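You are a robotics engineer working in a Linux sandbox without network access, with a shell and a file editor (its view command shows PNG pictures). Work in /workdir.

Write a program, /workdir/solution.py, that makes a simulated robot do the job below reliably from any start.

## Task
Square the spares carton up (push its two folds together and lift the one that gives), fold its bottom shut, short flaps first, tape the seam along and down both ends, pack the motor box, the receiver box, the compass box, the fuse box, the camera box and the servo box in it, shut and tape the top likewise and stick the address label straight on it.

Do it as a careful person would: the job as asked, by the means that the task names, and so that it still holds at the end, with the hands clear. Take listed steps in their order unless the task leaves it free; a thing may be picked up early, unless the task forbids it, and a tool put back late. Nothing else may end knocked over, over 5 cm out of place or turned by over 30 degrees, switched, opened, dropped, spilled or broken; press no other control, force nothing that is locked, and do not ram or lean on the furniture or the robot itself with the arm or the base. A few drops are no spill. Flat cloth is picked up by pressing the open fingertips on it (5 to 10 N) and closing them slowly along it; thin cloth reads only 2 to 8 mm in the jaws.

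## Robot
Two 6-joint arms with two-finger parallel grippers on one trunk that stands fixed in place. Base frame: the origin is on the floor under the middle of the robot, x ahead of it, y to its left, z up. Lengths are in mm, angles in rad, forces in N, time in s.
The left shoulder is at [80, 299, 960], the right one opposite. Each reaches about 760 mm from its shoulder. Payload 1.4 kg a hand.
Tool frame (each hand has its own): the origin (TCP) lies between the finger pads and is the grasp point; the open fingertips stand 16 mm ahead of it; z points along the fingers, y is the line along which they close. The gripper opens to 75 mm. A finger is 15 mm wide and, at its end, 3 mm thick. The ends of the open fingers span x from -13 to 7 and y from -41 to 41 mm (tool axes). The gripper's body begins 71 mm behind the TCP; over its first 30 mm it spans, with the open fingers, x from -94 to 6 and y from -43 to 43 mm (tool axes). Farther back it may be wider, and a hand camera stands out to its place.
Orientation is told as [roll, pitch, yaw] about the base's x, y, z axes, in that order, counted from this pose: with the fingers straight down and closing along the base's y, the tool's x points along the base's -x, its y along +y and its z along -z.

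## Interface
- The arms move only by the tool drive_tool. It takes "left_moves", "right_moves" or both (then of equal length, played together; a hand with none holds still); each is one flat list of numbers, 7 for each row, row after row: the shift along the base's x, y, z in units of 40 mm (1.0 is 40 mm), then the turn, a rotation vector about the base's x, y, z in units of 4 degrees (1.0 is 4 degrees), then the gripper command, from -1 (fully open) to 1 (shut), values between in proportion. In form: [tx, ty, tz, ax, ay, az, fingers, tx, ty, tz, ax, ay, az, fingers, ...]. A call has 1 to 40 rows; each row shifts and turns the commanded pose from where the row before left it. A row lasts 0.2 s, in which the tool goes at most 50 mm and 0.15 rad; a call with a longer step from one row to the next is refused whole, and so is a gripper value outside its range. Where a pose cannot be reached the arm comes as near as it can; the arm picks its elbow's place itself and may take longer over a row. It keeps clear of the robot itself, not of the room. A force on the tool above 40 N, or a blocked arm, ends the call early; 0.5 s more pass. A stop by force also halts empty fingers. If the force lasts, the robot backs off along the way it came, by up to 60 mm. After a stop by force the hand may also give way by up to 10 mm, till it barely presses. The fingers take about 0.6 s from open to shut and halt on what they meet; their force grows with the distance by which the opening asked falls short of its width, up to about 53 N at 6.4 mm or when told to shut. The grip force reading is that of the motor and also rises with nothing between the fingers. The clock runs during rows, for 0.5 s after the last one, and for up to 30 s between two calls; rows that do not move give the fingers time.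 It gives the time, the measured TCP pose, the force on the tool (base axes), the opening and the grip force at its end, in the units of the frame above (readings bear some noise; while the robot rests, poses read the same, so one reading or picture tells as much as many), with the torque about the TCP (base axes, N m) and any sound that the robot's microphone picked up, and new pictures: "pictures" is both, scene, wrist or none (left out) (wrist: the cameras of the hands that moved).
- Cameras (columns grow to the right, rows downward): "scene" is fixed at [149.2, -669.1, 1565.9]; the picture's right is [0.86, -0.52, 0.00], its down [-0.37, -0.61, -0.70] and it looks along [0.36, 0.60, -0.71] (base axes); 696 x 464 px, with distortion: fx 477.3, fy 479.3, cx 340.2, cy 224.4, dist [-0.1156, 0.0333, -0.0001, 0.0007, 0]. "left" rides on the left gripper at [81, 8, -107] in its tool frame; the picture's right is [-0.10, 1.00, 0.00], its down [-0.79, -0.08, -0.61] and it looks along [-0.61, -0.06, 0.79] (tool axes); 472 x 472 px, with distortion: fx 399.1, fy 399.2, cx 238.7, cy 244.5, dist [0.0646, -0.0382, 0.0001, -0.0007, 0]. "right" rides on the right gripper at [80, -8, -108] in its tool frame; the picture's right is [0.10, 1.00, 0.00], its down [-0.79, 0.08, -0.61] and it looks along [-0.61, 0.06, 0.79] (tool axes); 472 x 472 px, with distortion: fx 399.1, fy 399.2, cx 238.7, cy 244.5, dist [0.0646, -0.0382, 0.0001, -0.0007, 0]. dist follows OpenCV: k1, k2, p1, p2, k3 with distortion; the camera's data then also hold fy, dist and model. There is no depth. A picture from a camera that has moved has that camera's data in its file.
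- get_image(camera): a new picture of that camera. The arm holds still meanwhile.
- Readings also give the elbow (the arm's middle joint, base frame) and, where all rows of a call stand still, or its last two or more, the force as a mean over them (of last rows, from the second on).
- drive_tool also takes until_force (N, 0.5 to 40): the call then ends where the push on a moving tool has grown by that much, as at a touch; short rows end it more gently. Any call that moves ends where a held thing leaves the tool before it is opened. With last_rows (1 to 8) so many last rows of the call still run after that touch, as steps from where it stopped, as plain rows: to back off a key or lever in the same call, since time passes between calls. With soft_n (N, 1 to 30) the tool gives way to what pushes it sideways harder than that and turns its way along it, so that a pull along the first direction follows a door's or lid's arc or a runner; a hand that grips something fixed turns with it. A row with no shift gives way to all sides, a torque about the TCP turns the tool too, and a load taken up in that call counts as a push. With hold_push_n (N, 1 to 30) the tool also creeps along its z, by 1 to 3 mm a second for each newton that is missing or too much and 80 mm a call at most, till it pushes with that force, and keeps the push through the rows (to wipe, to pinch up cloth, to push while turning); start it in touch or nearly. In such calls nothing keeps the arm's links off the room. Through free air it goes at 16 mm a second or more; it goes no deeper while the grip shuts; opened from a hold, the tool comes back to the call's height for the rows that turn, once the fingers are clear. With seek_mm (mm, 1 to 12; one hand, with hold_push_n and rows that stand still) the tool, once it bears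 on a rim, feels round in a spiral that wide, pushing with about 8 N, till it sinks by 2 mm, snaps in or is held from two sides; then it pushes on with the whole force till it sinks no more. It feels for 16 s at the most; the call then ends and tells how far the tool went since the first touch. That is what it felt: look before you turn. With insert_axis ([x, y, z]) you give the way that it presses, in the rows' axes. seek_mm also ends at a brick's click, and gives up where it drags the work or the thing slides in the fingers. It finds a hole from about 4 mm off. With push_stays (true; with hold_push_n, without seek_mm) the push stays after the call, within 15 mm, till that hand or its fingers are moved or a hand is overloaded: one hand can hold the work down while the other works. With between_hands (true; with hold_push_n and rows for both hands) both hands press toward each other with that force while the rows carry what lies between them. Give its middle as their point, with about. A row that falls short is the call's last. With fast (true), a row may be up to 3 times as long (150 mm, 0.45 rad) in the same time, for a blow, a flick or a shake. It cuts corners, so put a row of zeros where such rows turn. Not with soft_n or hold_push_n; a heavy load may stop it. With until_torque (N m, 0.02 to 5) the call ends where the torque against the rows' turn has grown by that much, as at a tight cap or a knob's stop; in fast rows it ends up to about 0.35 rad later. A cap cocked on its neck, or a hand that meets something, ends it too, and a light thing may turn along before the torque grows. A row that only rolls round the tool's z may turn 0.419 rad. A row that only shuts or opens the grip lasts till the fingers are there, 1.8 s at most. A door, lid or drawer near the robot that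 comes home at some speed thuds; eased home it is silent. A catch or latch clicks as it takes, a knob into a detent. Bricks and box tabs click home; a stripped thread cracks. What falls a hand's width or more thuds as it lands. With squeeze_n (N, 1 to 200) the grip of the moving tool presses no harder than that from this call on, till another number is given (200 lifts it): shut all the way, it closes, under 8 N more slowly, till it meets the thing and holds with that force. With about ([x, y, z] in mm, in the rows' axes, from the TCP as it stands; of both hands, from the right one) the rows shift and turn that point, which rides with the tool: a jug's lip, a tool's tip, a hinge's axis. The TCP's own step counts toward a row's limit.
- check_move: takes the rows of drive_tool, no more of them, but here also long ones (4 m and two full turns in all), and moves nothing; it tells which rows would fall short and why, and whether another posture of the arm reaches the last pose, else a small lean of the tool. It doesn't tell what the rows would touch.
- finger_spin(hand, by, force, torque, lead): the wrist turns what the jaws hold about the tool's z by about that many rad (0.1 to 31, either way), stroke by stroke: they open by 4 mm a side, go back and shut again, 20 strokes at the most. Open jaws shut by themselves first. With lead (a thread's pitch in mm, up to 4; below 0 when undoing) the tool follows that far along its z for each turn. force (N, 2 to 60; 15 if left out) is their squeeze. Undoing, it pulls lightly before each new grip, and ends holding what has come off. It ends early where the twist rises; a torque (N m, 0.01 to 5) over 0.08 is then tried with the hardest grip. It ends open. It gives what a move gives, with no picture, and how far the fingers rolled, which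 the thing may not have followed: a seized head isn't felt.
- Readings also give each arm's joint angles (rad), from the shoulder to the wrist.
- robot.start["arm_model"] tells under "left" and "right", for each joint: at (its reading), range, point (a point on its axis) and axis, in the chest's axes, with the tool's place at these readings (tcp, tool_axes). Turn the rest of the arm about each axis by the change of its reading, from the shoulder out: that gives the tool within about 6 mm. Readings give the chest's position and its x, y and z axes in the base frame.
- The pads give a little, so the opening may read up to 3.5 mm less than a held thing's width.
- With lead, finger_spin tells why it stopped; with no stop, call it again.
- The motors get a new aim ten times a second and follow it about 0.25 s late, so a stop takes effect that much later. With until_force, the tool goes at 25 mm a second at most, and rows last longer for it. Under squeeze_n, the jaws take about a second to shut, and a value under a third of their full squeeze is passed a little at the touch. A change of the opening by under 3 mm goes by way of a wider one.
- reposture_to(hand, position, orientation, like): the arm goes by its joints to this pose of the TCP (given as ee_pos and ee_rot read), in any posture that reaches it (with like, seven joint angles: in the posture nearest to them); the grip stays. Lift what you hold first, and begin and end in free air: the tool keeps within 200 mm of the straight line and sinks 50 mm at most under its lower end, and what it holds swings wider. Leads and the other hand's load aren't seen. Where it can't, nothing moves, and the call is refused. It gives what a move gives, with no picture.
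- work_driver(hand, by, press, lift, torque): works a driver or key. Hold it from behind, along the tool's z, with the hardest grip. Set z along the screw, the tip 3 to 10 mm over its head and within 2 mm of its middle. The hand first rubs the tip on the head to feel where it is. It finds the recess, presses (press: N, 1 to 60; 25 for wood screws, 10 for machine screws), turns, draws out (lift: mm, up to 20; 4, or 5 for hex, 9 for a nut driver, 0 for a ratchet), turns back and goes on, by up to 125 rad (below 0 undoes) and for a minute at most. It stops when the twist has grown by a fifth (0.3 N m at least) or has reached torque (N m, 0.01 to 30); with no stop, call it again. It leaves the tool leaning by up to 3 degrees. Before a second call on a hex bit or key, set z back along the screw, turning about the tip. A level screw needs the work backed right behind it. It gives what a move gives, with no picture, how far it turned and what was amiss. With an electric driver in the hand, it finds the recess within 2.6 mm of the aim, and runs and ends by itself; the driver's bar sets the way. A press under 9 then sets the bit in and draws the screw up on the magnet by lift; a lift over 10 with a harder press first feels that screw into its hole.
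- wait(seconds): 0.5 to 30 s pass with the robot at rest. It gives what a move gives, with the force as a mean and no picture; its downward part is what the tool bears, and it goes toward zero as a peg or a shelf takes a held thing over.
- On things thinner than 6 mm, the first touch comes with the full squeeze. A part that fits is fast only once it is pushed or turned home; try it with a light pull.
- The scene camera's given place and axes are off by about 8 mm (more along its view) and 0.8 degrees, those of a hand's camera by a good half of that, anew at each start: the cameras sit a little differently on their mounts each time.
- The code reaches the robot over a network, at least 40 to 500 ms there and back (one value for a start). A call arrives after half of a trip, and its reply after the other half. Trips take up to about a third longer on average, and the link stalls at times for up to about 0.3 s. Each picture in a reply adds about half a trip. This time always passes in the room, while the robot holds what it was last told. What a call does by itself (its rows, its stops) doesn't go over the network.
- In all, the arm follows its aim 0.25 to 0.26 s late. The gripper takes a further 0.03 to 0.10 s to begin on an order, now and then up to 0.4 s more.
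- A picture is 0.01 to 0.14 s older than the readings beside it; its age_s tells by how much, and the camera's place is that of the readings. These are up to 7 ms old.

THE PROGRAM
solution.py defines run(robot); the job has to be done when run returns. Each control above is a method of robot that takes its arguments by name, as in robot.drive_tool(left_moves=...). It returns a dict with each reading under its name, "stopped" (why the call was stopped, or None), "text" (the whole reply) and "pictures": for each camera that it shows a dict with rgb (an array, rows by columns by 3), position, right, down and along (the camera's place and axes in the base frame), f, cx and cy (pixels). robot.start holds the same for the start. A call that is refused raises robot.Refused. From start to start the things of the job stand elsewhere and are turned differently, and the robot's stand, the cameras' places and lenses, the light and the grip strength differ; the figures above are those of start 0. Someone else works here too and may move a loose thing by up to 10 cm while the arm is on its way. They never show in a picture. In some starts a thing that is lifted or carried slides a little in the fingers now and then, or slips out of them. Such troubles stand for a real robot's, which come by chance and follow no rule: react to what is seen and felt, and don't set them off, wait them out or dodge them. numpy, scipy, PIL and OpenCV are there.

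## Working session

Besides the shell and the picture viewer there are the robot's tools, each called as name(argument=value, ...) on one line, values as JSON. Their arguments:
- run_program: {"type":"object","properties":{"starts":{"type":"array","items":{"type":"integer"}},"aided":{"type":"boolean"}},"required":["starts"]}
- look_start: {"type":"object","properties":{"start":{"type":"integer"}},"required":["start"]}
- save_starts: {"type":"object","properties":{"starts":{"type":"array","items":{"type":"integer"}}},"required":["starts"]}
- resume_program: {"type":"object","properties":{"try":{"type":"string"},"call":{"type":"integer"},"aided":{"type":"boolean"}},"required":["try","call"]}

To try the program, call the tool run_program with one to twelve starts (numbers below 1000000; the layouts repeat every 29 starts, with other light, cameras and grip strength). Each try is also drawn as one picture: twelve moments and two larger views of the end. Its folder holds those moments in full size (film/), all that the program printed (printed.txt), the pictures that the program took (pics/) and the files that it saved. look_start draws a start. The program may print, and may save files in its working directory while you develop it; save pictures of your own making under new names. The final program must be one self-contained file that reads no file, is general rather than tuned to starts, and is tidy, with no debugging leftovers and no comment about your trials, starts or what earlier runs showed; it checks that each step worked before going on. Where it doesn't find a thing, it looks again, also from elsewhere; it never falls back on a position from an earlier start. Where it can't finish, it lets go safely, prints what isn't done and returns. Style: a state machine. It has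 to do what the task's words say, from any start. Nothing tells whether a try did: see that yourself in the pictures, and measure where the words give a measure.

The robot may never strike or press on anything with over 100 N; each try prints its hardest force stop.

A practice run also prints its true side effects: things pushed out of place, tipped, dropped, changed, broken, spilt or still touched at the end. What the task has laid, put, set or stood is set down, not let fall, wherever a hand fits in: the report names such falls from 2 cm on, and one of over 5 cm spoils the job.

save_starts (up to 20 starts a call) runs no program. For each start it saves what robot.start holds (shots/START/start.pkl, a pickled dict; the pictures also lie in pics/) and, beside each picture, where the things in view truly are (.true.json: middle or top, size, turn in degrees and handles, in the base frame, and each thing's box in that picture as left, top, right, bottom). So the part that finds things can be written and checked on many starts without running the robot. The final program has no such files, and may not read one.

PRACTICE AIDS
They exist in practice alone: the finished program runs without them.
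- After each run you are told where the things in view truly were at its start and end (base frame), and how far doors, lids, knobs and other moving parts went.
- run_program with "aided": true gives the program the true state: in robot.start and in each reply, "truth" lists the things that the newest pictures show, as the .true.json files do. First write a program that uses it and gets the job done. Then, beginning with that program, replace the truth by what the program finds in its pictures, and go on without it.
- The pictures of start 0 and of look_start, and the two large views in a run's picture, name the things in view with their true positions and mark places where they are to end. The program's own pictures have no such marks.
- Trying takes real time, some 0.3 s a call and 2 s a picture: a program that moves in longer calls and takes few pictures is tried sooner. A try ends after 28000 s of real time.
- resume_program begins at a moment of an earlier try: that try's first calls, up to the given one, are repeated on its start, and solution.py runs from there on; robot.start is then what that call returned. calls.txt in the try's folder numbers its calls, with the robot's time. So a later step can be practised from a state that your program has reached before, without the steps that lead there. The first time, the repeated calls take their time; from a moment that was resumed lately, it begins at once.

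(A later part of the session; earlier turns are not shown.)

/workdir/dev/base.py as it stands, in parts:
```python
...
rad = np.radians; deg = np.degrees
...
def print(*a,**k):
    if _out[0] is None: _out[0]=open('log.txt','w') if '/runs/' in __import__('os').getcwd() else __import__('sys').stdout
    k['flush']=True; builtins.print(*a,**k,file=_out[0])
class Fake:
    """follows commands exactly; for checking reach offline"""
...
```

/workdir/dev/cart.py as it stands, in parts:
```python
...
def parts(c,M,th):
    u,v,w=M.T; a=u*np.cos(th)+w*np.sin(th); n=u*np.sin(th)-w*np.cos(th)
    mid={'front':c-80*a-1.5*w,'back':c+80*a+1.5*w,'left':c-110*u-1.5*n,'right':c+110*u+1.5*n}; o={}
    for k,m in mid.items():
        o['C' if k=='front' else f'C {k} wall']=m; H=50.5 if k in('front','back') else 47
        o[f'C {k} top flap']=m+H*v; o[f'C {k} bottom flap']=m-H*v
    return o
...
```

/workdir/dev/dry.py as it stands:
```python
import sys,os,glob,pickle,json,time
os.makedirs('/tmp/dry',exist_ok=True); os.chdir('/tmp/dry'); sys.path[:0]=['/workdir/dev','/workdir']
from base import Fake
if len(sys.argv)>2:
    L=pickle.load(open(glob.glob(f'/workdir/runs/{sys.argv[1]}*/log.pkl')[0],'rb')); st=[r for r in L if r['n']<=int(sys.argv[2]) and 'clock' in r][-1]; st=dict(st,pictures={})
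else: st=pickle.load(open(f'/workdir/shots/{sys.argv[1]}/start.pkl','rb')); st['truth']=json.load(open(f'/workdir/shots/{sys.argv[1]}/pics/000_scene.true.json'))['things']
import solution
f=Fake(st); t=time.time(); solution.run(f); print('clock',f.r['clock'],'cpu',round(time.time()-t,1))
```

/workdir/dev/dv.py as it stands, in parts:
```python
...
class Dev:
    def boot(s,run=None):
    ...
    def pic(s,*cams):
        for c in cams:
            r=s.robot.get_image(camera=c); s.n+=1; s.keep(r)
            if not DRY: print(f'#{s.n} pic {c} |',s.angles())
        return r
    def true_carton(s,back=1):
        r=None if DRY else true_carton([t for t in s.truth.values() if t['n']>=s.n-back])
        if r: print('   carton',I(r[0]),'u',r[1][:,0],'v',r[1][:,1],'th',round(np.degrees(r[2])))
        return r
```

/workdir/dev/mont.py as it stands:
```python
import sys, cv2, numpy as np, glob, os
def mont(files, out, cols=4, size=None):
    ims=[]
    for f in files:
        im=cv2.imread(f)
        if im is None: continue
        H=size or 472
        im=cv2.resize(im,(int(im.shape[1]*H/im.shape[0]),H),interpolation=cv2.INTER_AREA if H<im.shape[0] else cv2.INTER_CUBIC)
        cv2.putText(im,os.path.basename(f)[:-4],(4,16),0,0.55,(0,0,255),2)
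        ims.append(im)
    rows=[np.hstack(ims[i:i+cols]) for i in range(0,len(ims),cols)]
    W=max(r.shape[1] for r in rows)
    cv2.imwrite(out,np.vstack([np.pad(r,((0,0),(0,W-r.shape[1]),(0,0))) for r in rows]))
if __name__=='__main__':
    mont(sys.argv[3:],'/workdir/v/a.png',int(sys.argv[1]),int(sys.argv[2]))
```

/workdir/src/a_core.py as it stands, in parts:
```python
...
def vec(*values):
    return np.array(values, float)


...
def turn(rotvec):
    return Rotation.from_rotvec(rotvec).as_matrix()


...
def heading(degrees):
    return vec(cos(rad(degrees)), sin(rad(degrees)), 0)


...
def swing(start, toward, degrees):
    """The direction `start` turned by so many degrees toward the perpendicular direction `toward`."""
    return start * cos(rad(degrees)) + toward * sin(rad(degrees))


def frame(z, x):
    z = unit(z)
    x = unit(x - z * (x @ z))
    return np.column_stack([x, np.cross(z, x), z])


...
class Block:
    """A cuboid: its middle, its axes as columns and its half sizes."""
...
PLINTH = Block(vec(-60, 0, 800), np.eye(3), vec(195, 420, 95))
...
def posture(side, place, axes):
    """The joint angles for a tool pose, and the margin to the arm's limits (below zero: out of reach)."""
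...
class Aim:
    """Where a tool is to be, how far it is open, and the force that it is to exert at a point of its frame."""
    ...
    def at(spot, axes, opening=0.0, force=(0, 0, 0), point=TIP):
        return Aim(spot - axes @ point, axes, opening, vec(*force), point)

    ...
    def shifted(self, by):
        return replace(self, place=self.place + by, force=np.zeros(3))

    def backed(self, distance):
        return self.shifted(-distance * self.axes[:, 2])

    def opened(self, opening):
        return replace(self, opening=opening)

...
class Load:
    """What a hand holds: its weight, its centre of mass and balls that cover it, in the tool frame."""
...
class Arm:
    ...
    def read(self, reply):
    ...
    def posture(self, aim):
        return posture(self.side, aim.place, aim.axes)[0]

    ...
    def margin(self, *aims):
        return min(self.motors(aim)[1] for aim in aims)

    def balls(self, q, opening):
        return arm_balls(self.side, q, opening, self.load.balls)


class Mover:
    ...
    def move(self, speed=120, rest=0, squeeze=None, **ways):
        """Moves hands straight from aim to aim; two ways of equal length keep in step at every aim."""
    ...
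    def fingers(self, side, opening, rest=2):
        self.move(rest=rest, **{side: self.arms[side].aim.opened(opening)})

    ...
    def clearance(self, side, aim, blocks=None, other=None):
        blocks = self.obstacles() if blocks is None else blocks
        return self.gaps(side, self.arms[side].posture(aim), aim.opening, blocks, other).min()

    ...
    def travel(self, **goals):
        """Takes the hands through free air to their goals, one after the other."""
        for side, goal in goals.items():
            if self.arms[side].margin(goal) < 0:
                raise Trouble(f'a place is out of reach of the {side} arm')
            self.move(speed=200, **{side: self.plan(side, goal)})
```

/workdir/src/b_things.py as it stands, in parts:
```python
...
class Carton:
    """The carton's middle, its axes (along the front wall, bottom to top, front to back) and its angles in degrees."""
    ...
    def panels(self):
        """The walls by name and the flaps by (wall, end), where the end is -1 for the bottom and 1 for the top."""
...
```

View /workdir/v/a.png

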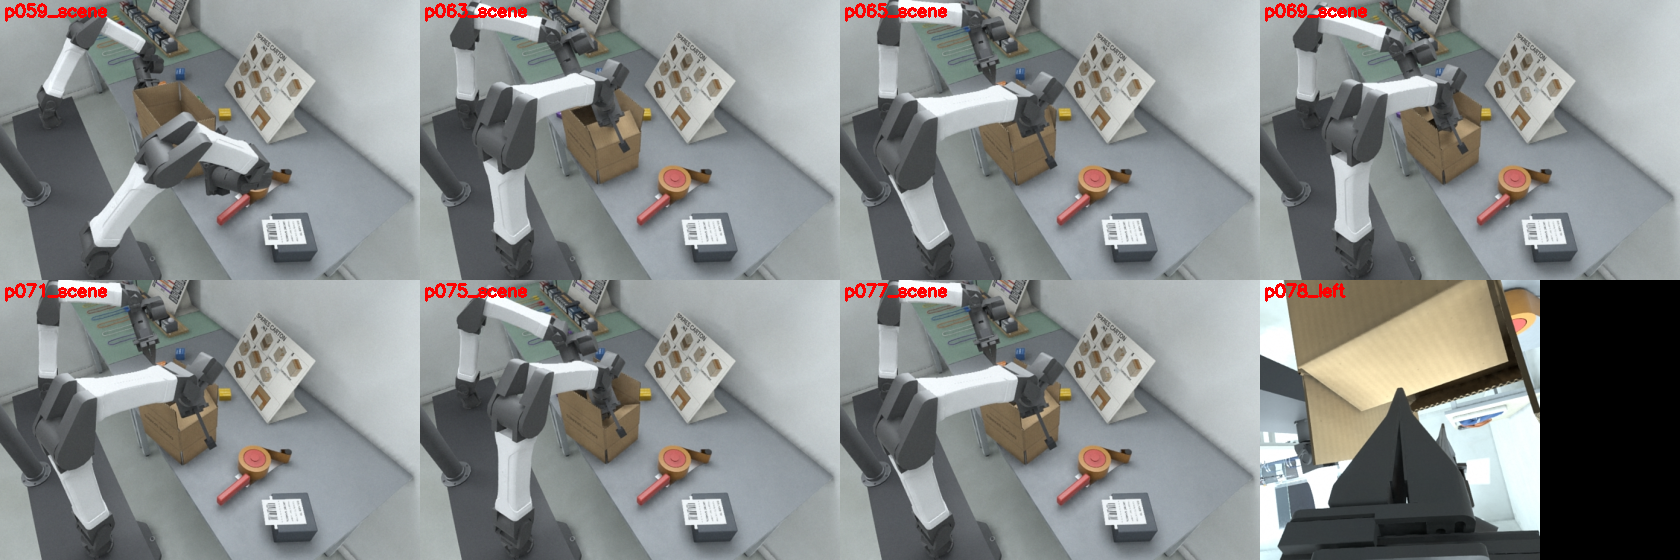

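```bash
cd /workdir; cat > dev/x1.py <<'E'
from dv import *
from b_things import *
GUN_BALLS=[(0,0,z,14) for z in (-14,14)]+[(-11,16,z,9) for z in (-18,0,18)]+[(-45,20,z,18) for z in (-14,12)]+[(-104+28*cos(a),59+28*sin(a),0,32) for a in np.arange(6)*np.pi/3]+[(x,33,0,19) for x in range(-170,-290,-22)]
def grasp(th,gx,rev):
    return vec(gx,33,0),frame(swing(-Z,X,th),X if rev else -X)
def gun_load(gp,gR): return Load(4.6,gR.T@(vec(-122,42,0)-gp),[(*(gR.T@(vec(*b[:3])-gp)),b[3]) for b in GUN_BALLS])
class B(Dev,Mover):
    gun=[Block(vec(552,-271,769),turn(Z*rad(10)),vec(153,62,29))]
    def obstacles(s): return [PLINTH,*s.C.panels().values(),*s.gun,Block(vec(419,287,752),np.eye(3),vec(35,35,12)),Block(vec(545,-467,777),turn(Z*rad(-121)),vec(60,72,38))]
    def look(s,*c):
        s.pic('scene',*c); r=s.true_carton(len(c))
        if r: s.C=replace(s.C,middle=r[0],axes=r[1],shear=np.degrees(r[2]))
    def work(s):
        d=-s.C.axes[:,0]*vec(1,1,0); return s.C.middle+Z*50.5,d,np.cross(d,Z)
    def fetch(b):
        GR=turn(Z*rad(10)); Gp=vec(552,-271,769)+GR@vec(141,-50,0)
        gp,gR=grasp(20,-205,0); a=Aim(Gp+GR@gp-2*Z,GR@gR,60); b.travel(right=a.backed(70)); b.gun=[]
        b.move(right=a,speed=80); b.fingers('right',0,3); b.right.load=gun_load(gp,gR); a=a.opened(0)
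        T=turn(Z*rad(65)); a2=Aim(a.place+vec(-70,-70,0),T@a.axes)
        b.move(right=[a.shifted(30*Z),a2.shifted(30*Z),a2],speed=80); b.right.load=Load(); b.move(right=a2); b.fingers('right',60); b.move(right=a2.opened(60).backed(70))
        Gp,GR=a2.place+T@(Gp-a.place),T@GR; b.gun=[Block(Gp-GR@vec(141,-50,0),GR,vec(153,62,29))]
        gp,gR=grasp(20,-180,1); a=Aim(Gp+GR@gp-2*Z,GR@gR,60); b.travel(right=a.backed(70)); b.gun=[]
        b.move(right=a,speed=80); b.fingers('right',0,3); b.right.load=gun_load(gp,gR); b.move(right=a.opened(0).shifted(80*Z))
    def roller(b,s,z,be,F=(0,0)):
        o,d,f=b.work(); gp,gR=grasp(20,-181,1); gx=swing(-d,-Z,be); GR=np.c_[gx,np.cross(-f,gx),-f]
        return Aim.at(o+d*s+Z*z,GR@gR,0,d*F[0]+Z*F[1],-gR.T@gp)
E
cat > solution.py <<'E'
import sys; sys.path.insert(0,'/workdir/dev')
from x1 import *
def run(robot):
    b=B(robot).boot('018')
    u=heading(-74); b.C=C=Carton(vec(443,0,871),np.c_[u,-Z,np.cross(u,-Z)],88,{('left',-1):66,('right',-1):66})
    o,d,f=b.work()
    hold=lambda z,F=0:Aim.at(o+f*25+Z*z,frame(swing(-Z,-d,45),-d),0,-Z*F,vec(-53,0,-25))
    def near(a,off=4,F=0): return Aim.at(o-d*60-f*80+62*swing(Z,f,a)+off*swing(-f,Z,a),frame(swing(-Z,heading(35),40),-X),0,-F*swing(-f,Z,a))
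    def far(a,off=5,F=0): return Aim.at(o+d*45+f*80+62*swing(Z,-f,a)+off*swing(f,Z,a),frame(swing(-Z,-d,45)+f*np.interp(a,[0,60],[.25,0]),-d),0,-F*swing(f,Z,a),vec(-10,0,16))
    b.travel(right=near(0,30)); b.travel(left=hold(60)); C.flaps.update({('left',-1):110,('right',-1):110})
    b.move(left=[hold(20,2),hold(-6,9)],speed=60); b.look()
    C.flaps['front',-1]=45
    b.move(right=[near(a,F=a/20) for a in range(0,46,15)],speed=60); b.look()
    b.move(left=[hold(30),hold(110)],speed=80)
    C.flaps['front',-1]=90
    b.move(right=[near(a,F=a/12) for a in range(45,91,15)],speed=60); b.look()
    b.travel(left=far(0,30)); C.flaps['back',-1]=90
    b.move(left=[far(a,F=a/12) for a in range(0,91,15)],speed=60); b.look()
    b.move(left=replace(far(90,F=14),place=far(90).place-f*18,opening=44),rest=2,speed=60); b.look('left')
    b.move(right=[near(90),near(90,60)]); b.look('right')
    b.fetch(); b.look()
    b.travel(right=b.roller(-155,-45,112))
    b.move(right=[b.roller(-126,-45,112),b.roller(-126,-45,112,(4,0))],speed=50); b.look()
    for z in (-25,-5): b.move(right=b.roller(-126,z,112,(4,0)),speed=50)
    b.look('left')
    b.move(right=[b.roller(-122,11,112,(3,-3)),b.roller(-110,15,112,(0,-5))],speed=50)
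    for s in (-80,-50,-20): b.move(right=b.roller(s,15,112,(0,-5)),speed=50)
    b.look('left')
E
python3 dev/dry.py 018 76
```

```text
resumed 76 131.0 131.0Traceback (most recent call last):
  File "/workdir/dev/dry.py", line 8, in <module>
    f=Fake(st); t=time.time(); solution.run(f); print('clock',f.r['clock'],'cpu',round(time.time()-t,1))
                               ~~~~~~~~~~~~^^^
  File "/workdir/solution.py", line 10, in run
    b.travel(right=near(0,30)); b.travel(left=hold(60)); C.flaps.update({('left',-1):110,('right',-1):110})
                                ~~~~~~~~^^^^^^^^^^^^^^^
  File "/workdir/src/a_core.py", line 377, in travel
    raise Trouble(f'a place is out of reach of the {side} arm')
a_core.Trouble: a place is out of reach of the left arm
```

```bash
cd /workdir; python3 - <<'E'
p='/workdir/src/a_core.py'; s=open(p).read()
s=s.replace('''    def balls(self, q, opening):
''','''    def eased(self, aim, most=45, margin=0.04):
        """The aim, pitched about its spot by as little as brings it within reach."""
        axis = np.cross(Z, heading(np.degrees(self.posture(aim)[0])))
        for degrees in sorted(range(-most, most + 1), key=abs):
            tried = Aim.at(aim.spot, turn(axis * rad(degrees)) @ aim.axes, aim.opening, aim.force, aim.point)
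            if self.margin(tried) >= margin:
                return tried
        return aim

    def balls(self, q, opening):
''')
open(p,'w').write(s)
p='/workdir/solution.py'; s=open(p).read()
s=s.replace("F=0:Aim.at(o+f*25+Z*z,frame(swing(-Z,-d,45),-d),0,-Z*F,vec(-53,0,-25))","F=0:b.left.eased(Aim.at(o+f*25+Z*z,frame(swing(-Z,-d,45),-d),0,-Z*F,vec(-53,0,-25)))")
s=s.replace("return Aim.at(o+d*45","return b.left.eased(Aim.at(o+d*45").replace("vec(-10,0,16))","vec(-10,0,16)))")
s=s.replace("    b.travel(right=near(0,30));","    print([x.axes[2,1].round(2) for x in (hold(60),hold(-6,9),far(0,30),far(90),far(90,F=14))])\n    b.travel(right=near(0,30));")
open(p,'w').write(s)
E
python3 dev/dry.py 018 76
```

```text
resumed 76 131.0 131.0
[np.float64(-0.0), np.float64(-0.0), np.float64(-0.33), np.float64(-0.0), np.float64(-0.0)]Traceback (most recent call last):
  File "/workdir/dev/dry.py", line 8, in <module>
    f=Fake(st); t=time.time(); solution.run(f); print('clock',f.r['clock'],'cpu',round(time.time()-t,1))
                               ~~~~~~~~~~~~^^^
  File "/workdir/solution.py", line 11, in run
    b.travel(right=near(0,30)); b.travel(left=hold(60)); C.flaps.update({('left',-1):110,('right',-1):110})
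                                ~~~~~~~~^^^^^^^^^^^^^^^
  File "/workdir/src/a_core.py", line 386, in travel
    raise Trouble(f'a place is out of reach of the {side} arm')
a_core.Trouble: a place is out of reach of the left arm
```

```bash
cd /workdir; cat > /tmp/a.py <<'E'
import sys; sys.path.insert(0,'/workdir/dev')
from dv import *
for y in (0,60,120):
  for dd in (70,80,90,105,120):
    d=heading(dd); a=Aim.at(vec(460,y,915),frame(swing(-Z,-d,45),-d),0,-Z,vec(-53,0,-25)); print(y,dd,*posture('left',a.place,a.axes))
E
python3 /tmp/a.py
```

```text
0 70 [-0.46  0.88  1.06  1.09 -0.78 -1.72] 0.33710793270288364
0 80 [-0.46  0.75  1.3   0.81 -0.74 -1.97] 0.09074545310617732
0 90 [-0.48  0.65  1.49  0.57 -0.68 -2.2 ] -0.14223392470446283
0 105 [-0.51  0.55  1.68  0.3  -0.53 -2.51] -0.4530913358644071
0 120 [-0.55  0.48  1.81  0.13 -0.34 -2.78] -0.7201172884641376
60 70 [-0.34  0.81  1.19  1.15 -0.79 -1.56] 0.3821434312264602
60 80 [-0.34  0.69  1.41  0.89 -0.77 -1.8 ] 0.25454603839342504
60 90 [-0.35  0.59  1.59  0.64 -0.73 -2.05] 0.010533496848426083
60 105 [-0.38  0.47  1.79  0.34 -0.6  -2.38] -0.323687176908102
60 120 [-0.42  0.39  1.93  0.13 -0.43 -2.67] -0.6114234043444875
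120 70 [-0.21  0.78  1.25  1.26 -0.78 -1.38] 0.28084591629724476
120 80 [-0.21  0.66  1.45  1.   -0.78 -1.62] 0.4409391819776589
120 90 [-0.21  0.55  1.63  0.75 -0.76 -1.87] 0.19168937497090366
120 105 [-0.23  0.42  1.85  0.42 -0.67 -2.22] -0.16484859728567436
120 120 [-0.27  0.33  2.01  0.18 -0.52 -2.54] -0.4777757604670487
```

```bash
cd /workdir; cat > solution.py <<'E'
import sys; sys.path.insert(0,'/workdir/dev')
from x1 import *
def run(robot):
    b=B(robot).boot('018')
    u=heading(-74); b.C=C=Carton(vec(443,0,871),np.c_[u,-Z,np.cross(u,-Z)],88,{('left',-1):66,('right',-1):66})
    o,d,f=b.work()
    hold=lambda z,F=0:b.right.eased(Aim.at(o+f*25+Z*z,frame(swing(-Z,d,45),d),0,-Z*F,vec(-53,0,-25)))
    def near(a,off=4,F=0): return Aim.at(o+d*65-f*80+62*swing(Z,f,a)+off*swing(-f,Z,a),frame(swing(-Z,-d,35)+f*np.interp(a,[45,90],[.6,0]),d),0,-F*swing(-f,Z,a))
    def far(a,off=5,F=0): return b.right.eased(Aim.at(o-d*45+f*80+62*swing(Z,-f,a)+off*swing(f,Z,a),frame(swing(-Z,d,45),d),0,-F*swing(f,Z,a),vec(-10,0,16)))
    print([x.axes[2,1].round(2) for x in (hold(60),hold(-6,9),far(0,30),far(90),far(90,F=14))])
    b.travel(left=near(0,30)); b.travel(right=hold(60)); C.flaps.update({('left',-1):110,('right',-1):110})
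    b.move(right=[hold(20,2),hold(-6,9)],speed=60); b.look()
    C.flaps['front',-1]=45
    b.move(left=[near(a,F=a/20) for a in range(0,46,15)],speed=60); b.look()
    b.move(right=[hold(30),hold(100).shifted(-d*60)],speed=80)
    C.flaps['front',-1]=90
    b.move(left=[near(a,F=a/12) for a in range(45,91,15)],speed=60); b.look()
    b.travel(right=far(0,30)); C.flaps['back',-1]=90
    b.move(right=[far(a,F=a/12) for a in range(0,91,15)],speed=60); b.look()
    b.move(left=replace(near(90,F=14),place=near(90).place+f*18,opening=44),rest=2,speed=60); b.look('left')
    b.move(right=[far(90),far(90,60)]); b.look('right')
    b.fetch(); b.look()
    b.travel(right=b.roller(-155,-45,112))
    b.move(right=[b.roller(-126,-45,112),b.roller(-126,-45,112,(4,0))],speed=50); b.look()
    for z in (-25,-5): b.move(right=b.roller(-126,z,112,(4,0)),speed=50)
    b.look('left')
    b.move(right=[b.roller(-122,11,112,(3,-3)),b.roller(-110,15,112,(0,-5))],speed=50)
    for s in (-80,-50,-20): b.move(right=b.roller(s,15,112,(0,-5)),speed=50)
    b.look('left')
E
python3 dev/dry.py 018 76
```

```text
resumed 76 131.0 131.0
[np.float64(-0.0), np.float64(-0.0), np.float64(0.41), np.float64(-0.0), np.float64(-0.0)]
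  .. #79 right gap -4 row 9/10 wrist 10
  !! #83 right limit -0.05 row 11/12 [484 -51 1021] [0.34 0.92 0.56 1.58 0.79 1.66]
  .. #86 right gap 1 row 7/8 finger 28
  .. #98 right gap -5 row 17/18 load 60
  .. #108 right gap -1 row 3/6 load 55
  .. #110 right gap -1 row 0/3 load 55
  .. #111 right gap -1 row 1/3 load 55
  .. #114 right gap 0 row 1/3 load 55
  .. #115 right gap 0 row 3/4 load 55
  .. #116 right gap 0 row 3/4 load 55
  .. #117 right gap 0 row 0/4 load 55
clock 200.7 cpu 1.1
```

```bash
cd /workdir; sed -i 's/hold(100).shifted(-d\*60)/b.right.eased(hold(100).shifted(-d*60))/' solution.py
```

```text
(no output)
```

resume_program(try="018_start0", call=76, aided=true)

```text
start 0: the program ran to its end; ended at 200 s after 43 calls; force stops 0; side effects: spares tape gun is still touched; picture: runs/019_start0/film.png
truly, at the start (base frame, mm): spares carton middle [465.0, 122.0, 742.0], turned -81.0 degrees; motor box middle [559.0, 411.0, 759.0], turned -7.0 degrees; spares carton inside top [421.0, 115.0, 823.0], turned -81.0 degrees; receiver box middle [473.0, 306.0, 752.0], turned -152.0 degrees; compass box middle [708.0, 99.0, 754.0], turned 151.0 degrees; fuse box middle [570.0, 327.0, 753.0], turned 9.0 degrees; camera box middle [689.0, 471.0, 758.0], turned 60.0 degrees; servo box middle [639.0, 235.0, 754.0], turned -5.0 degrees; address label middle [529.0, -457.0, 815.0], turned -121.0 degrees; spares carton back bottom flap middle [401.0, -51.0, 751.0], turned to 0.0 degrees (shut 90.0, open 0.0); spares carton right bottom flap middle [410.0, -80.0, 745.0], turned to -0.0 degrees (shut 90.0, open 0.0); spares carton left bottom flap middle [374.0, 137.0, 748.0], turned to 0.0 degrees (shut 90.0, open 0.0); spares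 carton left wall middle [460.0, 151.0, 748.0], turned to 2.0 degrees (shut 90.0, open 0.0); spares carton front bottom flap middle [375.0, 107.0, 742.0], turned to 0.0 degrees (shut 90.0, open 0.0); spares carton left top flap middle [547.0, 166.0, 748.0], turned to 0.0 degrees (shut 90.0, open 0.0); spares carton back wall middle [491.0, -36.0, 751.0], turned to 178.0 degrees (shut 90.0, open 0.0)
truly, at the end (base frame, mm): spares carton middle [473.0, 132.0, 871.0], turned -100.0 degrees; receiver box middle [416.0, 296.0, 752.0], turned -156.0 degrees; compass box middle [708.0, 99.0, 754.0], turned 151.0 degrees; camera box middle [689.0, 471.0, 758.0], turned 60.0 degrees; address label middle [529.0, -457.0, 815.0], turned -121.0 degrees; red tape gun middle [505.0, -81.0, 994.0], turned 113.0 degrees; spares carton front bottom flap middle [473.0, 132.0, 963.0], turned to -0.3 degrees (shut 90.0, open 0.0); spares carton front top flap middle [473.0, 132.0, 780.0], turned to -0.4 degrees (shut 90.0, open 0.0); spares carton right bottom flap middle [541.0, 40.0, 936.0], turned to 64.5 degrees (shut 90.0, open 0.0); spares carton right wall middle [533.0, 4.0, 871.0], turned to 87.3 degrees (shut 90.0, open 0.0); spares carton right top flap middle [533.0, 4.0, 784.0], turned to 0.0 degrees (shut 90.0, open 0.0); spares carton back bottom flap middle [633.0, 97.0, 963.0], turned to -0.8 degrees (shut 90.0, open 0.0); spares carton left wall middle [572.0, 225.0, 871.0], turned to 87.3 degrees (shut 90.0, open 0.0); spares carton back wall middle [633.0, 97.0, 871.0], turned to 92.7 degrees (shut 90.0, open 0.0); spares carton back top flap middle [632.0, 97.0, 780.0], turned to 1.3 degrees (shut 90.0, open 0.0)
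truly, parts that move: spares carton back bottom flap turns from 90 (shut) to 0 (open) degrees: 0 at the start, -8.4 to 0.3 on the way, -0.8 at the end; spares carton right bottom flap turns from 90 (shut) to 0 (open) degrees: -0 at the start, -0 to 125.8 on the way, 64.5 at the end; spares carton left bottom flap turns from 90 (shut) to 0 (open) degrees: 0 at the start, 0 to 129.7 on the way, 66.6 at the end; spares carton left wall turns from 90 (shut) to 0 (open) degrees: 2 at the start, 2 to 94.2 on the way, 87.3 at the end; spares carton front bottom flap turns from 90 (shut) to 0 (open) degrees: 0 at the start, -7.6 to 4.4 on the way, -0.3 at the end; spares carton left top flap turns from 90 (shut) to 0 (open) degrees: 0 at the start, 0 to 1.3 on the way, 1.2 at the end; spares carton back wall turns from 90 (shut) to 0 (open) degrees: 178 at the start, 85.8 to 178 on the way, 92.7 at the end; spares carton right wall turns from 90 (shut) to 0 (open) degrees: 94.2 at the start, 75.1 to 94.2 on the way, 87.3 at the end
```

```bash
cd /workdir; dev/lg 019 400 | grep -v " pic " ; cd runs/019*; python3 ../../dev/mont.py 4 280 $(ls p0*_scene.png p1*_scene.png | tail -12)
```

```text
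resumed 76 131.0 131.0
[np.float64(-0.0), np.float64(-0.0), np.float64(0.41), np.float64(-0.0), np.float64(-0.0)]
#77 t=134 L[319 31 987] e[0 -2 3] r1 F[-2 0 -0] w0 | lb=67 rb=65 th=87 
#78 t=140 R[466 4 983] e[-1 -3 2] r0 F[-3 -0 -1] w0 | lb=67 rb=65 th=87 
 .. #79 right gap -4 row 9/10 wrist 10
#79 t=142 R[467 2 912] e[0 -5 -3] r2 F[0 1 4] w0 | lb=96 rb=104 th=88 the right forearm leant on something, up to 5 N 
 carton [445 0 871] u [ 0.27 -0.96 -0. ] v [ 0. 0. -1.] th 88
#81 t=144 L[377 54 959] e[-10 3 -9] r3 F[-3 -1 1] w0 | fb=4 lb=100 rb=108 th=91 the right forearm leant on something, up to 5 N 
 carton [463 4 871] u [ 0.12 -0.99 -0. ] v [-0. 0. -1.] th 91
 .. #83 right gap -10 row 1/12 body 43
#83 t=148 R[481 -51 1022] e[-2 0 0] r1 F[-5 -2 -2] w0 | lb=67 rb=65 th=92 
#84 t=150 L[401 67 912] e[-7 9 -14] r3 F[-2 0 4] w0 | fb=3 ft=-2 lb=67 rb=65 th=90 
 carton [509 2 871] u [ 0.02 -1. -0. ] v [ 0. 0. -1.] th 90
 .. #86 right gap -5 row 3/4 fbase 33
#86 t=152 R[556 -14 998] e[-5 -1 15] r1 F[-5 -1 -0] w0 | bb=-3 ft=-2 lb=67 rb=65 th=88 
#87 t=155 R[471 -44 910] e[-2 -6 -17] r4 F[-0 2 5] w0 | lb=67 rb=96 th=88 
 carton [512 1 871] u [ 0.05 -1. 0. ] v [-0. -0. -1.] th 88
#89 t=157 L[381 90 874] e[-44 28 -52] r14 F[-2 -1 0] w44 | fb=2 lb=67 rb=96 th=92 
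 carton [529 0 871] u [-0.09 -1. 0. ] v [-0. -0. -1.] th 92
#92 t=159 R[473 -40 981] e[0 -2 -1] r0 F[3 0 0] w0 | lb=67 rb=65 th=92 
 carton [530 1 871] u [-0.09 -1. -0. ] v [ 0. 0. -1.] th 92
#95 t=163 R[475 -300 817] e[-2 1 -2] r0 F[2 0 -0] w61 | lb=67 th=90 
#96 t=165 R[496 -298 754] e[-4 -1 1] r0 F[-2 -0 0] w61 | lb=67 th=90 
#97 t=166 R[498 -298 755] e[-2 -1 2] r0 F[-0 -1 1] w22 | lb=67 th=90 
 .. #98 right gap -5 row 17/18 load 60
#98 t=171 R[427 -361 757] e[3 -0 4] r1 F[-3 1 1] w22 | lb=67 rb=65 th=90 
#99 t=171 R[427 -362 757] e[3 -1 4] r1 F[-0 0 0] w22 | lb=67 rb=65 th=90 
#100 t=174 R[427 -362 757] e[3 -1 4] r1 F[0 -0 -1] w60 | lb=67 rb=65 th=90 
#101 t=175 R[416 -384 816] e[-2 0 -3] r0 F[0 -0 -1] w60 | lb=67 rb=65 th=90 
#102 t=181 R[423 -368 819] e[0 -3 3] r1 F[-0 0 1] w60 | lb=67 rb=65 th=90 
#103 t=182 R[428 -346 753] e[-1 -4 2] r1 F[-1 0 2] w60 | lb=67 rb=65 th=90 
#104 t=184 R[429 -344 753] e[-0 -2 2] r0 F[-1 -1 1] w22 | lb=67 rb=65 th=90 
#105 t=185 R[430 -343 830] e[0 -1 -1] r0 F[0 -0 -1] w22 | lb=67 rb=65 th=90 
 carton [527 -9 871] u [-0.17 -0.99 -0. ] v [-0. 0. -1.] th 90
#107 t=190 R[505 -162 882] e[5 -0 5] r1 F[2 0 1] w22 | lb=67 rb=65 th=90 
 .. #108 right gap -1 row 3/6 load 56
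#108 t=191 R[505 -96 900] e[-0 37 23] r7 F[-2 -0 -0] w22 | lb=67 rb=65 th=88 
 carton [534 24 871] u [-0.15 -0.99 -0. ] v [-0. 0. -1.] th 88
 .. #110 right gap -1 row 4/5 load 55
#110 t=193 R[514 -60 926] e[-0 41 29] r8 F[0 -1 -0] w22 | lb=67 rb=65 th=87 
 .. #111 right gap -1 row 1/2 load 55
#111 t=194 R[515 -59 941] e[1 41 24] r8 F[0 0 -0] w22 | lb=67 rb=65 th=87 
 carton [542 61 871] u [-0.12 -0.99 -0. ] v [-0. 0. -1.] th 87
 .. #114 right gap -0 row 6/8 load 55
#114 t=196 R[489 -76 882] e[-40 -28 -55] r10 F[0 0 1] w22 | lb=67 rb=65 th=87 
 .. #115 right gap 0 row 2/3 load 56
#115 t=198 R[492 -50 880] e[-39 -32 -57] r10 F[-2 -1 -1] w22 | lb=67 rb=65 th=87 
 .. #116 right gap 0 row 2/3 load 56
#116 t=199 R[496 -25 876] e[-39 -37 -61] r11 F[-1 -1 -1] w22 | lb=67 rb=65 th=87 
 .. #117 right gap 0 row 2/3 load 56
#117 t=200 R[500 1 875] e[-39 -40 -61] r12 F[-1 -1 0] w22 | lb=67 rb=64 th=87 
 carton [553 114 871] u [-0.17 -0.98 0. ] v [-0. -0. -1.] th 87
```

View /workdir/v/a.png

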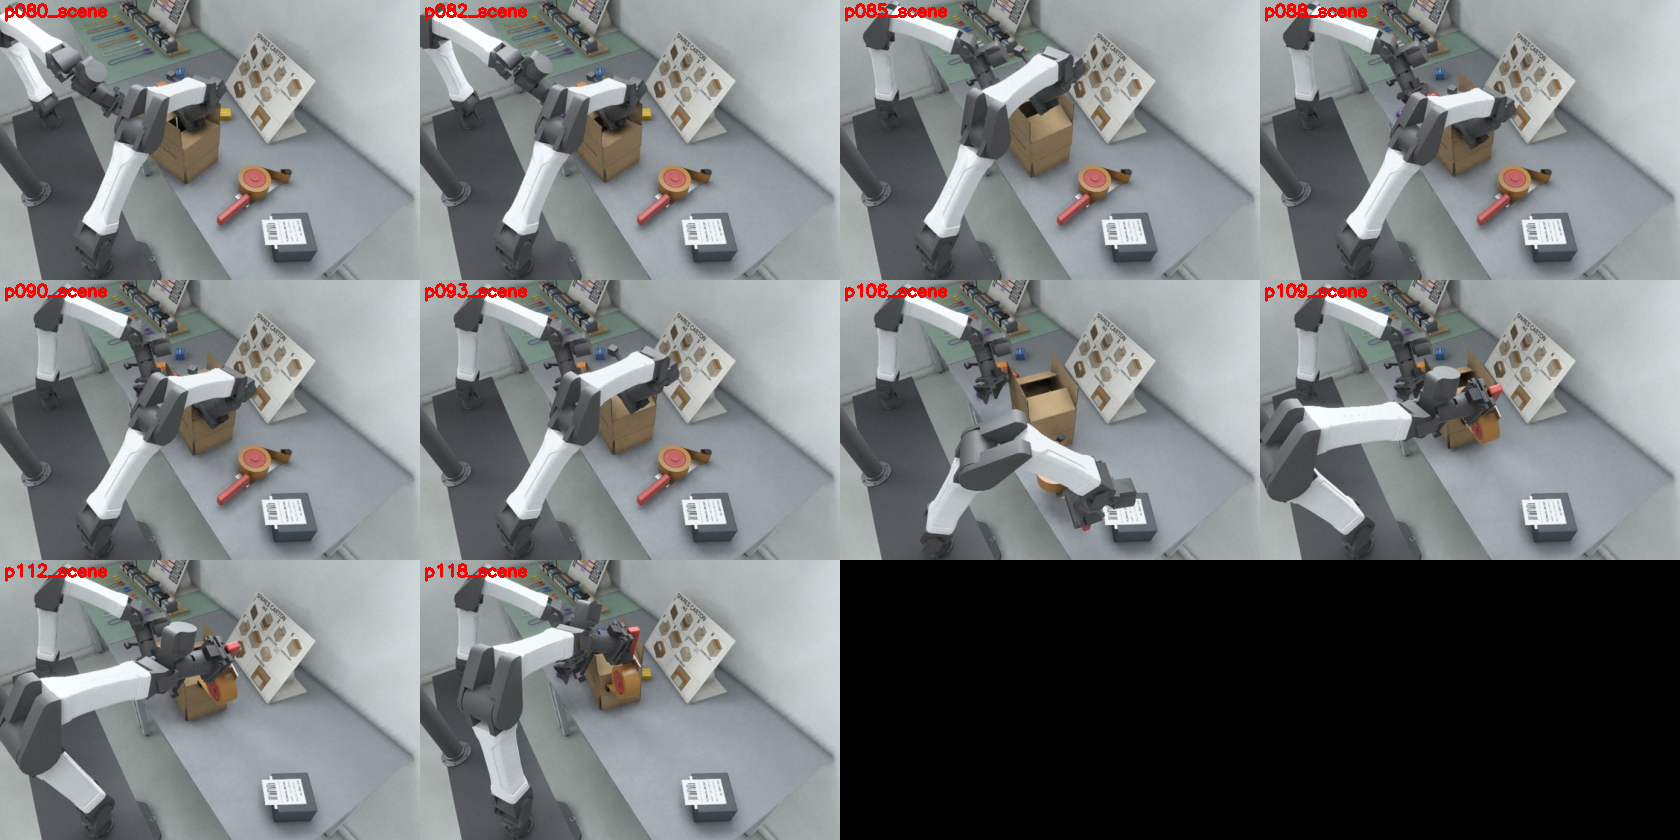

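```bash
cd /workdir; cat > /tmp/a.py <<'E'
import sys; sys.path.insert(0,'/workdir/dev')
from x1 import *
from base import Fake
b=B(Fake(pickle.load(open('/workdir/shots/0/start.pkl','rb'))))
for x in (400,450):
 for dd in (90,105,120):
  d=heading(dd); f=np.cross(d,Z); o=vec(x,0,921.5)
  for off in (0,12):
   out=[]
   for ph in (50,60,70,80):
    r=[]
    for z,fa in ((-6,0),(-6,45),(50,0)):
        C=Carton(o-50.5*Z,np.c_[-d,-Z,f],90,{('back',-1):fa}); P=C.panels()
        a=Aim.at(o+f*off+Z*z,frame(swing(swing(f,-Z,ph),d,45),d),0,-Z*6*(z<0),vec(-53,0,-25))
        r.append((b.right.margin(a),b.clearance('right',a,[P['front',-1],P['back',-1],P['right']])))
    out.append(f'{ph}: m{min(m for m,_ in r):.2f} c{I([c for _,c in r])}')
   print(x,dd,off,' '.join(out))
E
python3 /tmp/a.py
```

```text
400 90 0 50: m-0.02 c[-25 -25 -2] 60: m-0.09 c[-5 -5 11] 70: m-0.15 c[13 -1 22] 80: m-0.19 c[24 -7 30]
400 90 12 50: m-0.01 c[-13 -13 9] 60: m-0.08 c[6 -3 21] 70: m-0.13 c[25 -10 33] 80: m-0.17 c[29 -15 29]
400 105 0 50: m0.20 c[-25 -25 -2] 60: m0.17 c[-5 -5 11] 70: m0.15 c[13 -1 22] 80: m0.13 c[24 -7 30]
400 105 12 50: m0.21 c[-13 -13 9] 60: m0.18 c[6 -3 21] 70: m0.16 c[25 -10 33] 80: m0.14 c[17 -15 29]
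400 120 0 50: m0.50 c[-25 -25 -2] 60: m0.50 c[-5 -5 11] 70: m0.50 c[13 -1 22] 80: m0.50 c[9 -7 30]
400 120 12 50: m0.50 c[-13 -13 9] 60: m0.50 c[6 -3 21] 70: m0.50 c[20 -10 33] 80: m0.47 c[1 -15 29]
450 90 0 50: m0.03 c[-25 -25 -2] 60: m-0.04 c[-5 -5 11] 70: m-0.09 c[13 -1 22] 80: m-0.13 c[24 -7 30]
450 90 12 50: m0.04 c[-13 -13 9] 60: m-0.02 c[6 -3 21] 70: m-0.07 c[25 -10 33] 80: m-0.11 c[29 -15 29]
450 105 0 50: m0.26 c[-25 -25 -2] 60: m0.23 c[-5 -5 11] 70: m0.21 c[13 -1 22] 80: m0.20 c[22 -7 30]
450 105 12 50: m0.26 c[-13 -13 9] 60: m0.24 c[6 -3 21] 70: m0.22 c[25 -10 33] 80: m0.21 c[14 -15 29]
450 120 0 50: m0.56 c[-25 -25 -2] 60: m0.57 c[-5 -5 11] 70: m0.57 c[13 -1 22] 80: m0.29 c[7 -7 30]
450 120 12 50: m0.56 c[-13 -13 9] 60: m0.57 c[6 -3 21] 70: m0.51 c[17 -10 33] 80: m0.21 c[-2 -15 29]
```

```bash
cd /workdir; cat > solution.py <<'E'
import sys; sys.path.insert(0,'/workdir/dev')
from x1 import *
def run(robot):
    b=B(robot).boot('018')
    u=heading(-74); b.C=C=Carton(vec(443,0,871),np.c_[u,-Z,np.cross(u,-Z)],88,{('left',-1):66,('right',-1):66})
    o,d,f=b.work()
    bad=lambda k,a: not DRY and b.truth[f'C {k} bottom flap']['now']<a
    hold=lambda z,F=0:b.right.eased(Aim.at(o+Z*z,frame(swing(swing(f,-Z,70),d,43),d),0,-Z*F,vec(-53,0,-25)))
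    def near(a,off=4,F=0): return Aim.at(o-d*50-f*80+62*swing(Z,f,a)+off*swing(-f,Z,a),frame(swing(-Z,d,35)+f*np.interp(a,[45,90],[.3,0]),-d),0,-F*swing(-f,Z,a))
    def far(a,up=0,F=0):
        R=frame(swing(swing(f,-Z,np.interp(a,[45,90],[45,90])),-d,35),d)
        return Aim.at(o+d*55+f*82+np.interp(a,[0,45],[70,62])*swing(Z,-f,a)+np.interp(a,[0,45],[19,4])*swing(f,Z,a)+Z*up,R,0,-F*Z-f*(F>0)*a/15*cos(rad(a)))
    b.travel(left=b.left.aim.shifted(d*60)); b.travel(right=hold(55)); C.flaps.update({('left',-1):120,('right',-1):120})
    b.move(right=[hold(20,2),hold(0,6)],speed=60); b.travel(left=far(0,25)); b.look()
    C.flaps['back',-1]=42
    b.move(left=[far(0),far(0,F=4)],speed=60)
    for a in (14,28,42): b.move(left=far(a,F=4),speed=60)
    b.look('left')
    if bad('back',25): return
    b.move(right=[hold(30),b.right.eased(hold(90).shifted(-d*70-f*20))],speed=80)
    C.flaps['back',-1]=90
    b.move(left=[far(a,F=a/12) for a in range(45,91,15)],speed=60); b.look()
    if bad('back',70): return
    o,d,f=b.work()
    b.travel(right=near(0,30)); C.flaps['front',-1]=90
    b.move(right=[near(a,F=a/14) for a in range(0,91,15)],speed=60); b.look()
    if bad('front',70): return
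    b.move(left=replace(far(90,F=14),place=far(90).place-f*20,opening=44),rest=2,speed=60); b.look('left')
    b.move(right=[near(90),near(90,60)]); b.look('right')
    if bad('front',80): return
    b.fetch(); b.look()
    b.travel(right=b.roller(-155,-45,112))
    b.move(right=[b.roller(-126,-45,112),b.roller(-126,-45,112,(4,0))],speed=50); b.look()
    for z in (-25,-5): b.move(right=b.roller(-126,z,112,(4,0)),speed=50)
    b.look('left')
    b.move(right=[b.roller(-122,11,112,(3,-3)),b.roller(-110,15,112,(0,-5))],speed=50)
    for s in (-80,-50,-20): b.move(right=b.roller(s,15,112,(0,-5)),speed=50)
    b.look('left')
E
python3 dev/dry.py 018 76
```

```text
resumed 76 131.0 131.0
  .. #83 left gap -11 row 2/3 body 41
  .. #84 left gap -24 row 1/2 body 41
  .. #85 left gap -22 row 0/2 body 41
  .. #88 right gap -11 row 0/11 cam 54
  .. #103 right gap -5 row 17/18 load 60
  .. #113 right gap -1 row 3/6 load 55
  .. #115 right gap -1 row 0/3 load 55
  .. #116 right gap -1 row 1/3 load 55
  .. #119 right gap 0 row 1/3 load 55
  .. #120 right gap 0 row 3/4 load 55
  .. #121 right gap 0 row 3/4 load 55
  .. #122 right gap 0 row 0/4 load 55
clock 205.9 cpu 1.1
```

```bash
cd /workdir; sed -i 's/\[45,90\]))\?,-d,35),d)/[45,90])),-d,np.interp(a,[45,90],[45,35])),d)/; s/o+d\*55+f\*82/o+d*80+f*82/' solution.py; python3 dev/dry.py 018 76 | head -5
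```

```text
resumed 76 131.0 131.0
  .. #85 left gap 0 row 1/2 finger 26
  .. #88 right gap -6 row 3/11 body 42
  .. #103 right gap -5 row 17/18 load 60
  .. #113 right gap -1 row 3/6 load 55Traceback (most recent call last):
  File "/workdir/dev/dry.py", line 8, in <module>
    f=Fake(st); t=time.time(); solution.run(f); print('clock',f.r['clock'],'cpu',round(time.time()-t,1))
                               ~~~~~~~~~~~~^^^
  File "/workdir/solution.py", line 34, in run
    for z in (-25,-5): b.move(right=b.roller(-126,z,112,(4,0)),speed=50)
                       ~~~~~~^^^^^^^^^^^^^^^^^^^^^^^^^^^^^^^^^^^^^^^^^^^
  File "/workdir/src/a_core.py", line 320, in move
    self.play(rows + rows[-1:] * rest, **({'squeeze_n': squeeze} if squeeze else {}))
    ~~~~~~~~~^^^^^^^^^^^^^^^^^^^^^^^^^^^^^^^^^^^^^^^^^^^^^^^^^^^^^^^^^^^^^^^^^^^^^^^^
  File "/workdir/dev/dv.py", line 60, in play
    if g[i,j]<2: print(f'  .. #{s.n+1} {h} gap {g[i,j]:.0f} row {i}/{len(rows)}',[n for n,k in [('upper',4),('fore',9),('wrist',11),('tip',21),('finger',33),('fbase',41),('body',47),('motor',50),('rod',54),('cam',55),('load',999)] if j<k][0],j)
                 ~~~~~^^^^^^^^^^^^^^^^^^^^^^^^^^^^^^^^^^^^^^^^^^^^^^^^^^^^^^^^^^^^^^^^^^^^^^^^^^^^^^^^^^^^^^^^^^^^^^^^^^^^^^^^^^^^^^^^^^^^^^^^^^^^^^^^^^^^^^^^^^^^^^^^^^^^^^^^^^^^^^^^^^^^^^^^^^^^^^^^^^^^^^^^^^^^^^^^^^^^^^^^^^^^^^^^^^^^^^^^^^^^^^
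  File "/workdir/dev/base.py", line 179, in print
    k['flush']=True; builtins.print(*a,**k,file=_out[0])
                     ~~~~~~~~~~~~~~^^^^^^^^^^^^^^^^^^^^^
BrokenPipeError: [Errno 32] Broken pipe
Exception ignored on flushing sys.stdout:
BrokenPipeError: [Errno 32] Broken pipe
```

resume_program(try="018_start0", call=76, aided=true)

```text
start 0: the program ran to its end; ended at 153 s after 14 calls; force stops 0; side effects: none; picture: runs/020_start0/film.png
truly, at the start (base frame, mm): spares carton middle [465.0, 122.0, 742.0], turned -81.0 degrees; motor box middle [559.0, 411.0, 759.0], turned -7.0 degrees; spares carton inside top [421.0, 115.0, 823.0], turned -81.0 degrees; receiver box middle [473.0, 306.0, 752.0], turned -152.0 degrees; compass box middle [708.0, 99.0, 754.0], turned 151.0 degrees; fuse box middle [570.0, 327.0, 753.0], turned 9.0 degrees; camera box middle [689.0, 471.0, 758.0], turned 60.0 degrees; servo box middle [639.0, 235.0, 754.0], turned -5.0 degrees; address label middle [529.0, -457.0, 815.0], turned -121.0 degrees; spares carton back bottom flap middle [401.0, -51.0, 751.0], turned to 0.0 degrees (shut 90.0, open 0.0); spares carton right bottom flap middle [410.0, -80.0, 745.0], turned to -0.0 degrees (shut 90.0, open 0.0); spares carton left bottom flap middle [374.0, 137.0, 748.0], turned to 0.0 degrees (shut 90.0, open 0.0); spares carton left wall middle [460.0, 151.0, 748.0], turned to 2.0 degrees (shut 90.0, open 0.0); spares carton front bottom flap middle [375.0, 107.0, 742.0], turned to 0.0 degrees (shut 90.0, open 0.0); spares carton left top flap middle [547.0, 166.0, 748.0], turned to 0.0 degrees (shut 90.0, open 0.0); spares carton back wall middle [491.0, -36.0, 751.0], turned to 178.0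 degrees (shut 90.0, open 0.0)
truly, at the end (base frame, mm): spares carton middle [318.0, -97.0, 871.0], turned -56.0 degrees; spares carton inside top [386.0, -51.0, 916.0], turned -56.0 degrees; receiver box middle [416.0, 296.0, 752.0], turned -156.0 degrees; compass box middle [708.0, 99.0, 754.0], turned 151.0 degrees; camera box middle [689.0, 471.0, 758.0], turned 60.0 degrees; servo box middle [639.0, 235.0, 754.0], turned -5.0 degrees; address label middle [529.0, -457.0, 815.0], turned -121.0 degrees; spares carton back bottom flap middle [449.0, -15.0, 962.0], turned to 12.8 degrees (shut 90.0, open 0.0); spares carton left bottom flap middle [345.0, 7.0, 933.0], turned to 69.4 degrees (shut 90.0, open 0.0); spares carton left wall middle [325.0, 39.0, 871.0], turned to 87.8 degrees (shut 90.0, open 0.0); spares carton back wall middle [457.0, -10.0, 871.0], turned to 92.2 degrees (shut 90.0, open 0.0); spares carton right bottom flap middle [429.0, -111.0, 920.0], turned to 87.6 degrees (shut 90.0, open 0.0); spares carton front bottom flap middle [318.0, -98.0, 963.0], turned to -1.2 degrees (shut 90.0, open 0.0); spares carton back top flap middle [457.0, -9.0, 780.0], turned to -1.0 degrees (shut 90.0, open 0.0); spares carton right wall middle [451.0, -146.0, 871.0], turned to 87.8 degrees (shut 90.0, open 0.0); spares carton front top flap middle [319.0, -97.0, 780.0], turned to 1.4 degrees (shut 90.0, open 0.0)
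truly, parts that move: spares carton back bottom flap turns from 90 (shut) to 0 (open) degrees: 0 at the start, -1.8 to 27.8 on the way, 12.8 at the end; spares carton right bottom flap turns from 90 (shut) to 0 (open) degrees: -0 at the start, -0 to 107.1 on the way, 87.6 at the end; spares carton left bottom flap turns from 90 (shut) to 0 (open) degrees: 0 at the start, 0 to 96.6 on the way, 69.4 at the end; spares carton left wall turns from 90 (shut) to 0 (open) degrees: 2 at the start, 2 to 87.8 on the way, 87.8 at the end; spares carton front bottom flap turns from 90 (shut) to 0 (open) degrees: 0 at the start, -1.5 to 0 on the way, -1.2 at the end; spares carton left top flap turns from 90 (shut) to 0 (open) degrees: 0 at the start, 0 to 1.3 on the way, 1.2 at the end; spares carton back wall turns from 90 (shut) to 0 (open) degrees: 178 at the start, 92.2 to 178 on the way, 92.2 at the end; spares carton right wall turns from 90 (shut) to 0 (open) degrees: 87.4 at the start, 87.4 to 87.8 on the way, 87.8 at the end
```

```bash
cd /workdir; dev/lg 020 400 | grep -v " pic " ; cd runs/020*; python3 ../../dev/mont.py 4 280 $(ls p0*_scene.png p1*_scene.png | tail -8)
```

```text
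resumed 76 131.0 131.0
#77 t=132 L[411 172 978] e[2 -2 -2] r0 F[-0 -1 -0] w0 | lb=67 rb=65 th=87 
#78 t=137 R[442 -2 978] e[-1 -2 2] r1 F[1 1 0] w0 | lb=67 rb=65 th=87 
#79 t=139 R[439 -4 916] e[-4 -4 -5] r2 F[2 1 3] w0 | lb=95 rb=106 th=88 
#80 t=142 L[519 105 1014] e[1 1 -3] r1 F[0 0 1] w0 | lb=96 rb=106 th=88 
 carton [442 -1 871] u [ 0.27 -0.96 -0. ] v [-0. 0. -1.] th 88
#82 t=144 L[518 107 995] e[0 2 3] r1 F[-2 1 5] w0 | lb=96 rb=106 th=88 
#83 t=145 L[503 102 995] e[6 3 4] r1 F[1 1 4] w0 | bb=8 lb=96 rb=106 th=88 
#84 t=146 L[489 99 992] e[10 5 9] r3 F[4 1 6] w0 | bb=16 ft=4 lb=97 rb=107 th=88 
 .. #85 left gap 1 row 1/2 finger 26
#85 t=147 L[475 94 988] e[12 5 17] r4 F[4 2 8] w0 | bb=27 ft=4 lb=97 rb=107 th=88 
 carton [438 -2 871] u [ 0.27 -0.96 0. ] v [ 0. 0. -1.] th 88
 .. #88 right gap -11 row 3/11 body 42
#88 t=150 R[442 -72 1007] e[-2 1 -4] r1 F[0 0 -0] w0 | bb=28 ft=4 lb=80 rb=91 th=88 
#89 t=153 L[420 97 894] e[-20 15 -32] r7 F[-2 -0 0] w0 | bb=13 lb=69 rb=88 th=88 
 carton [388 -53 871] u [ 0.56 -0.83 -0. ] v [-0. 0. -1.] th 88ls: cannot access 'p1*_scene.png': No such file or directory
```

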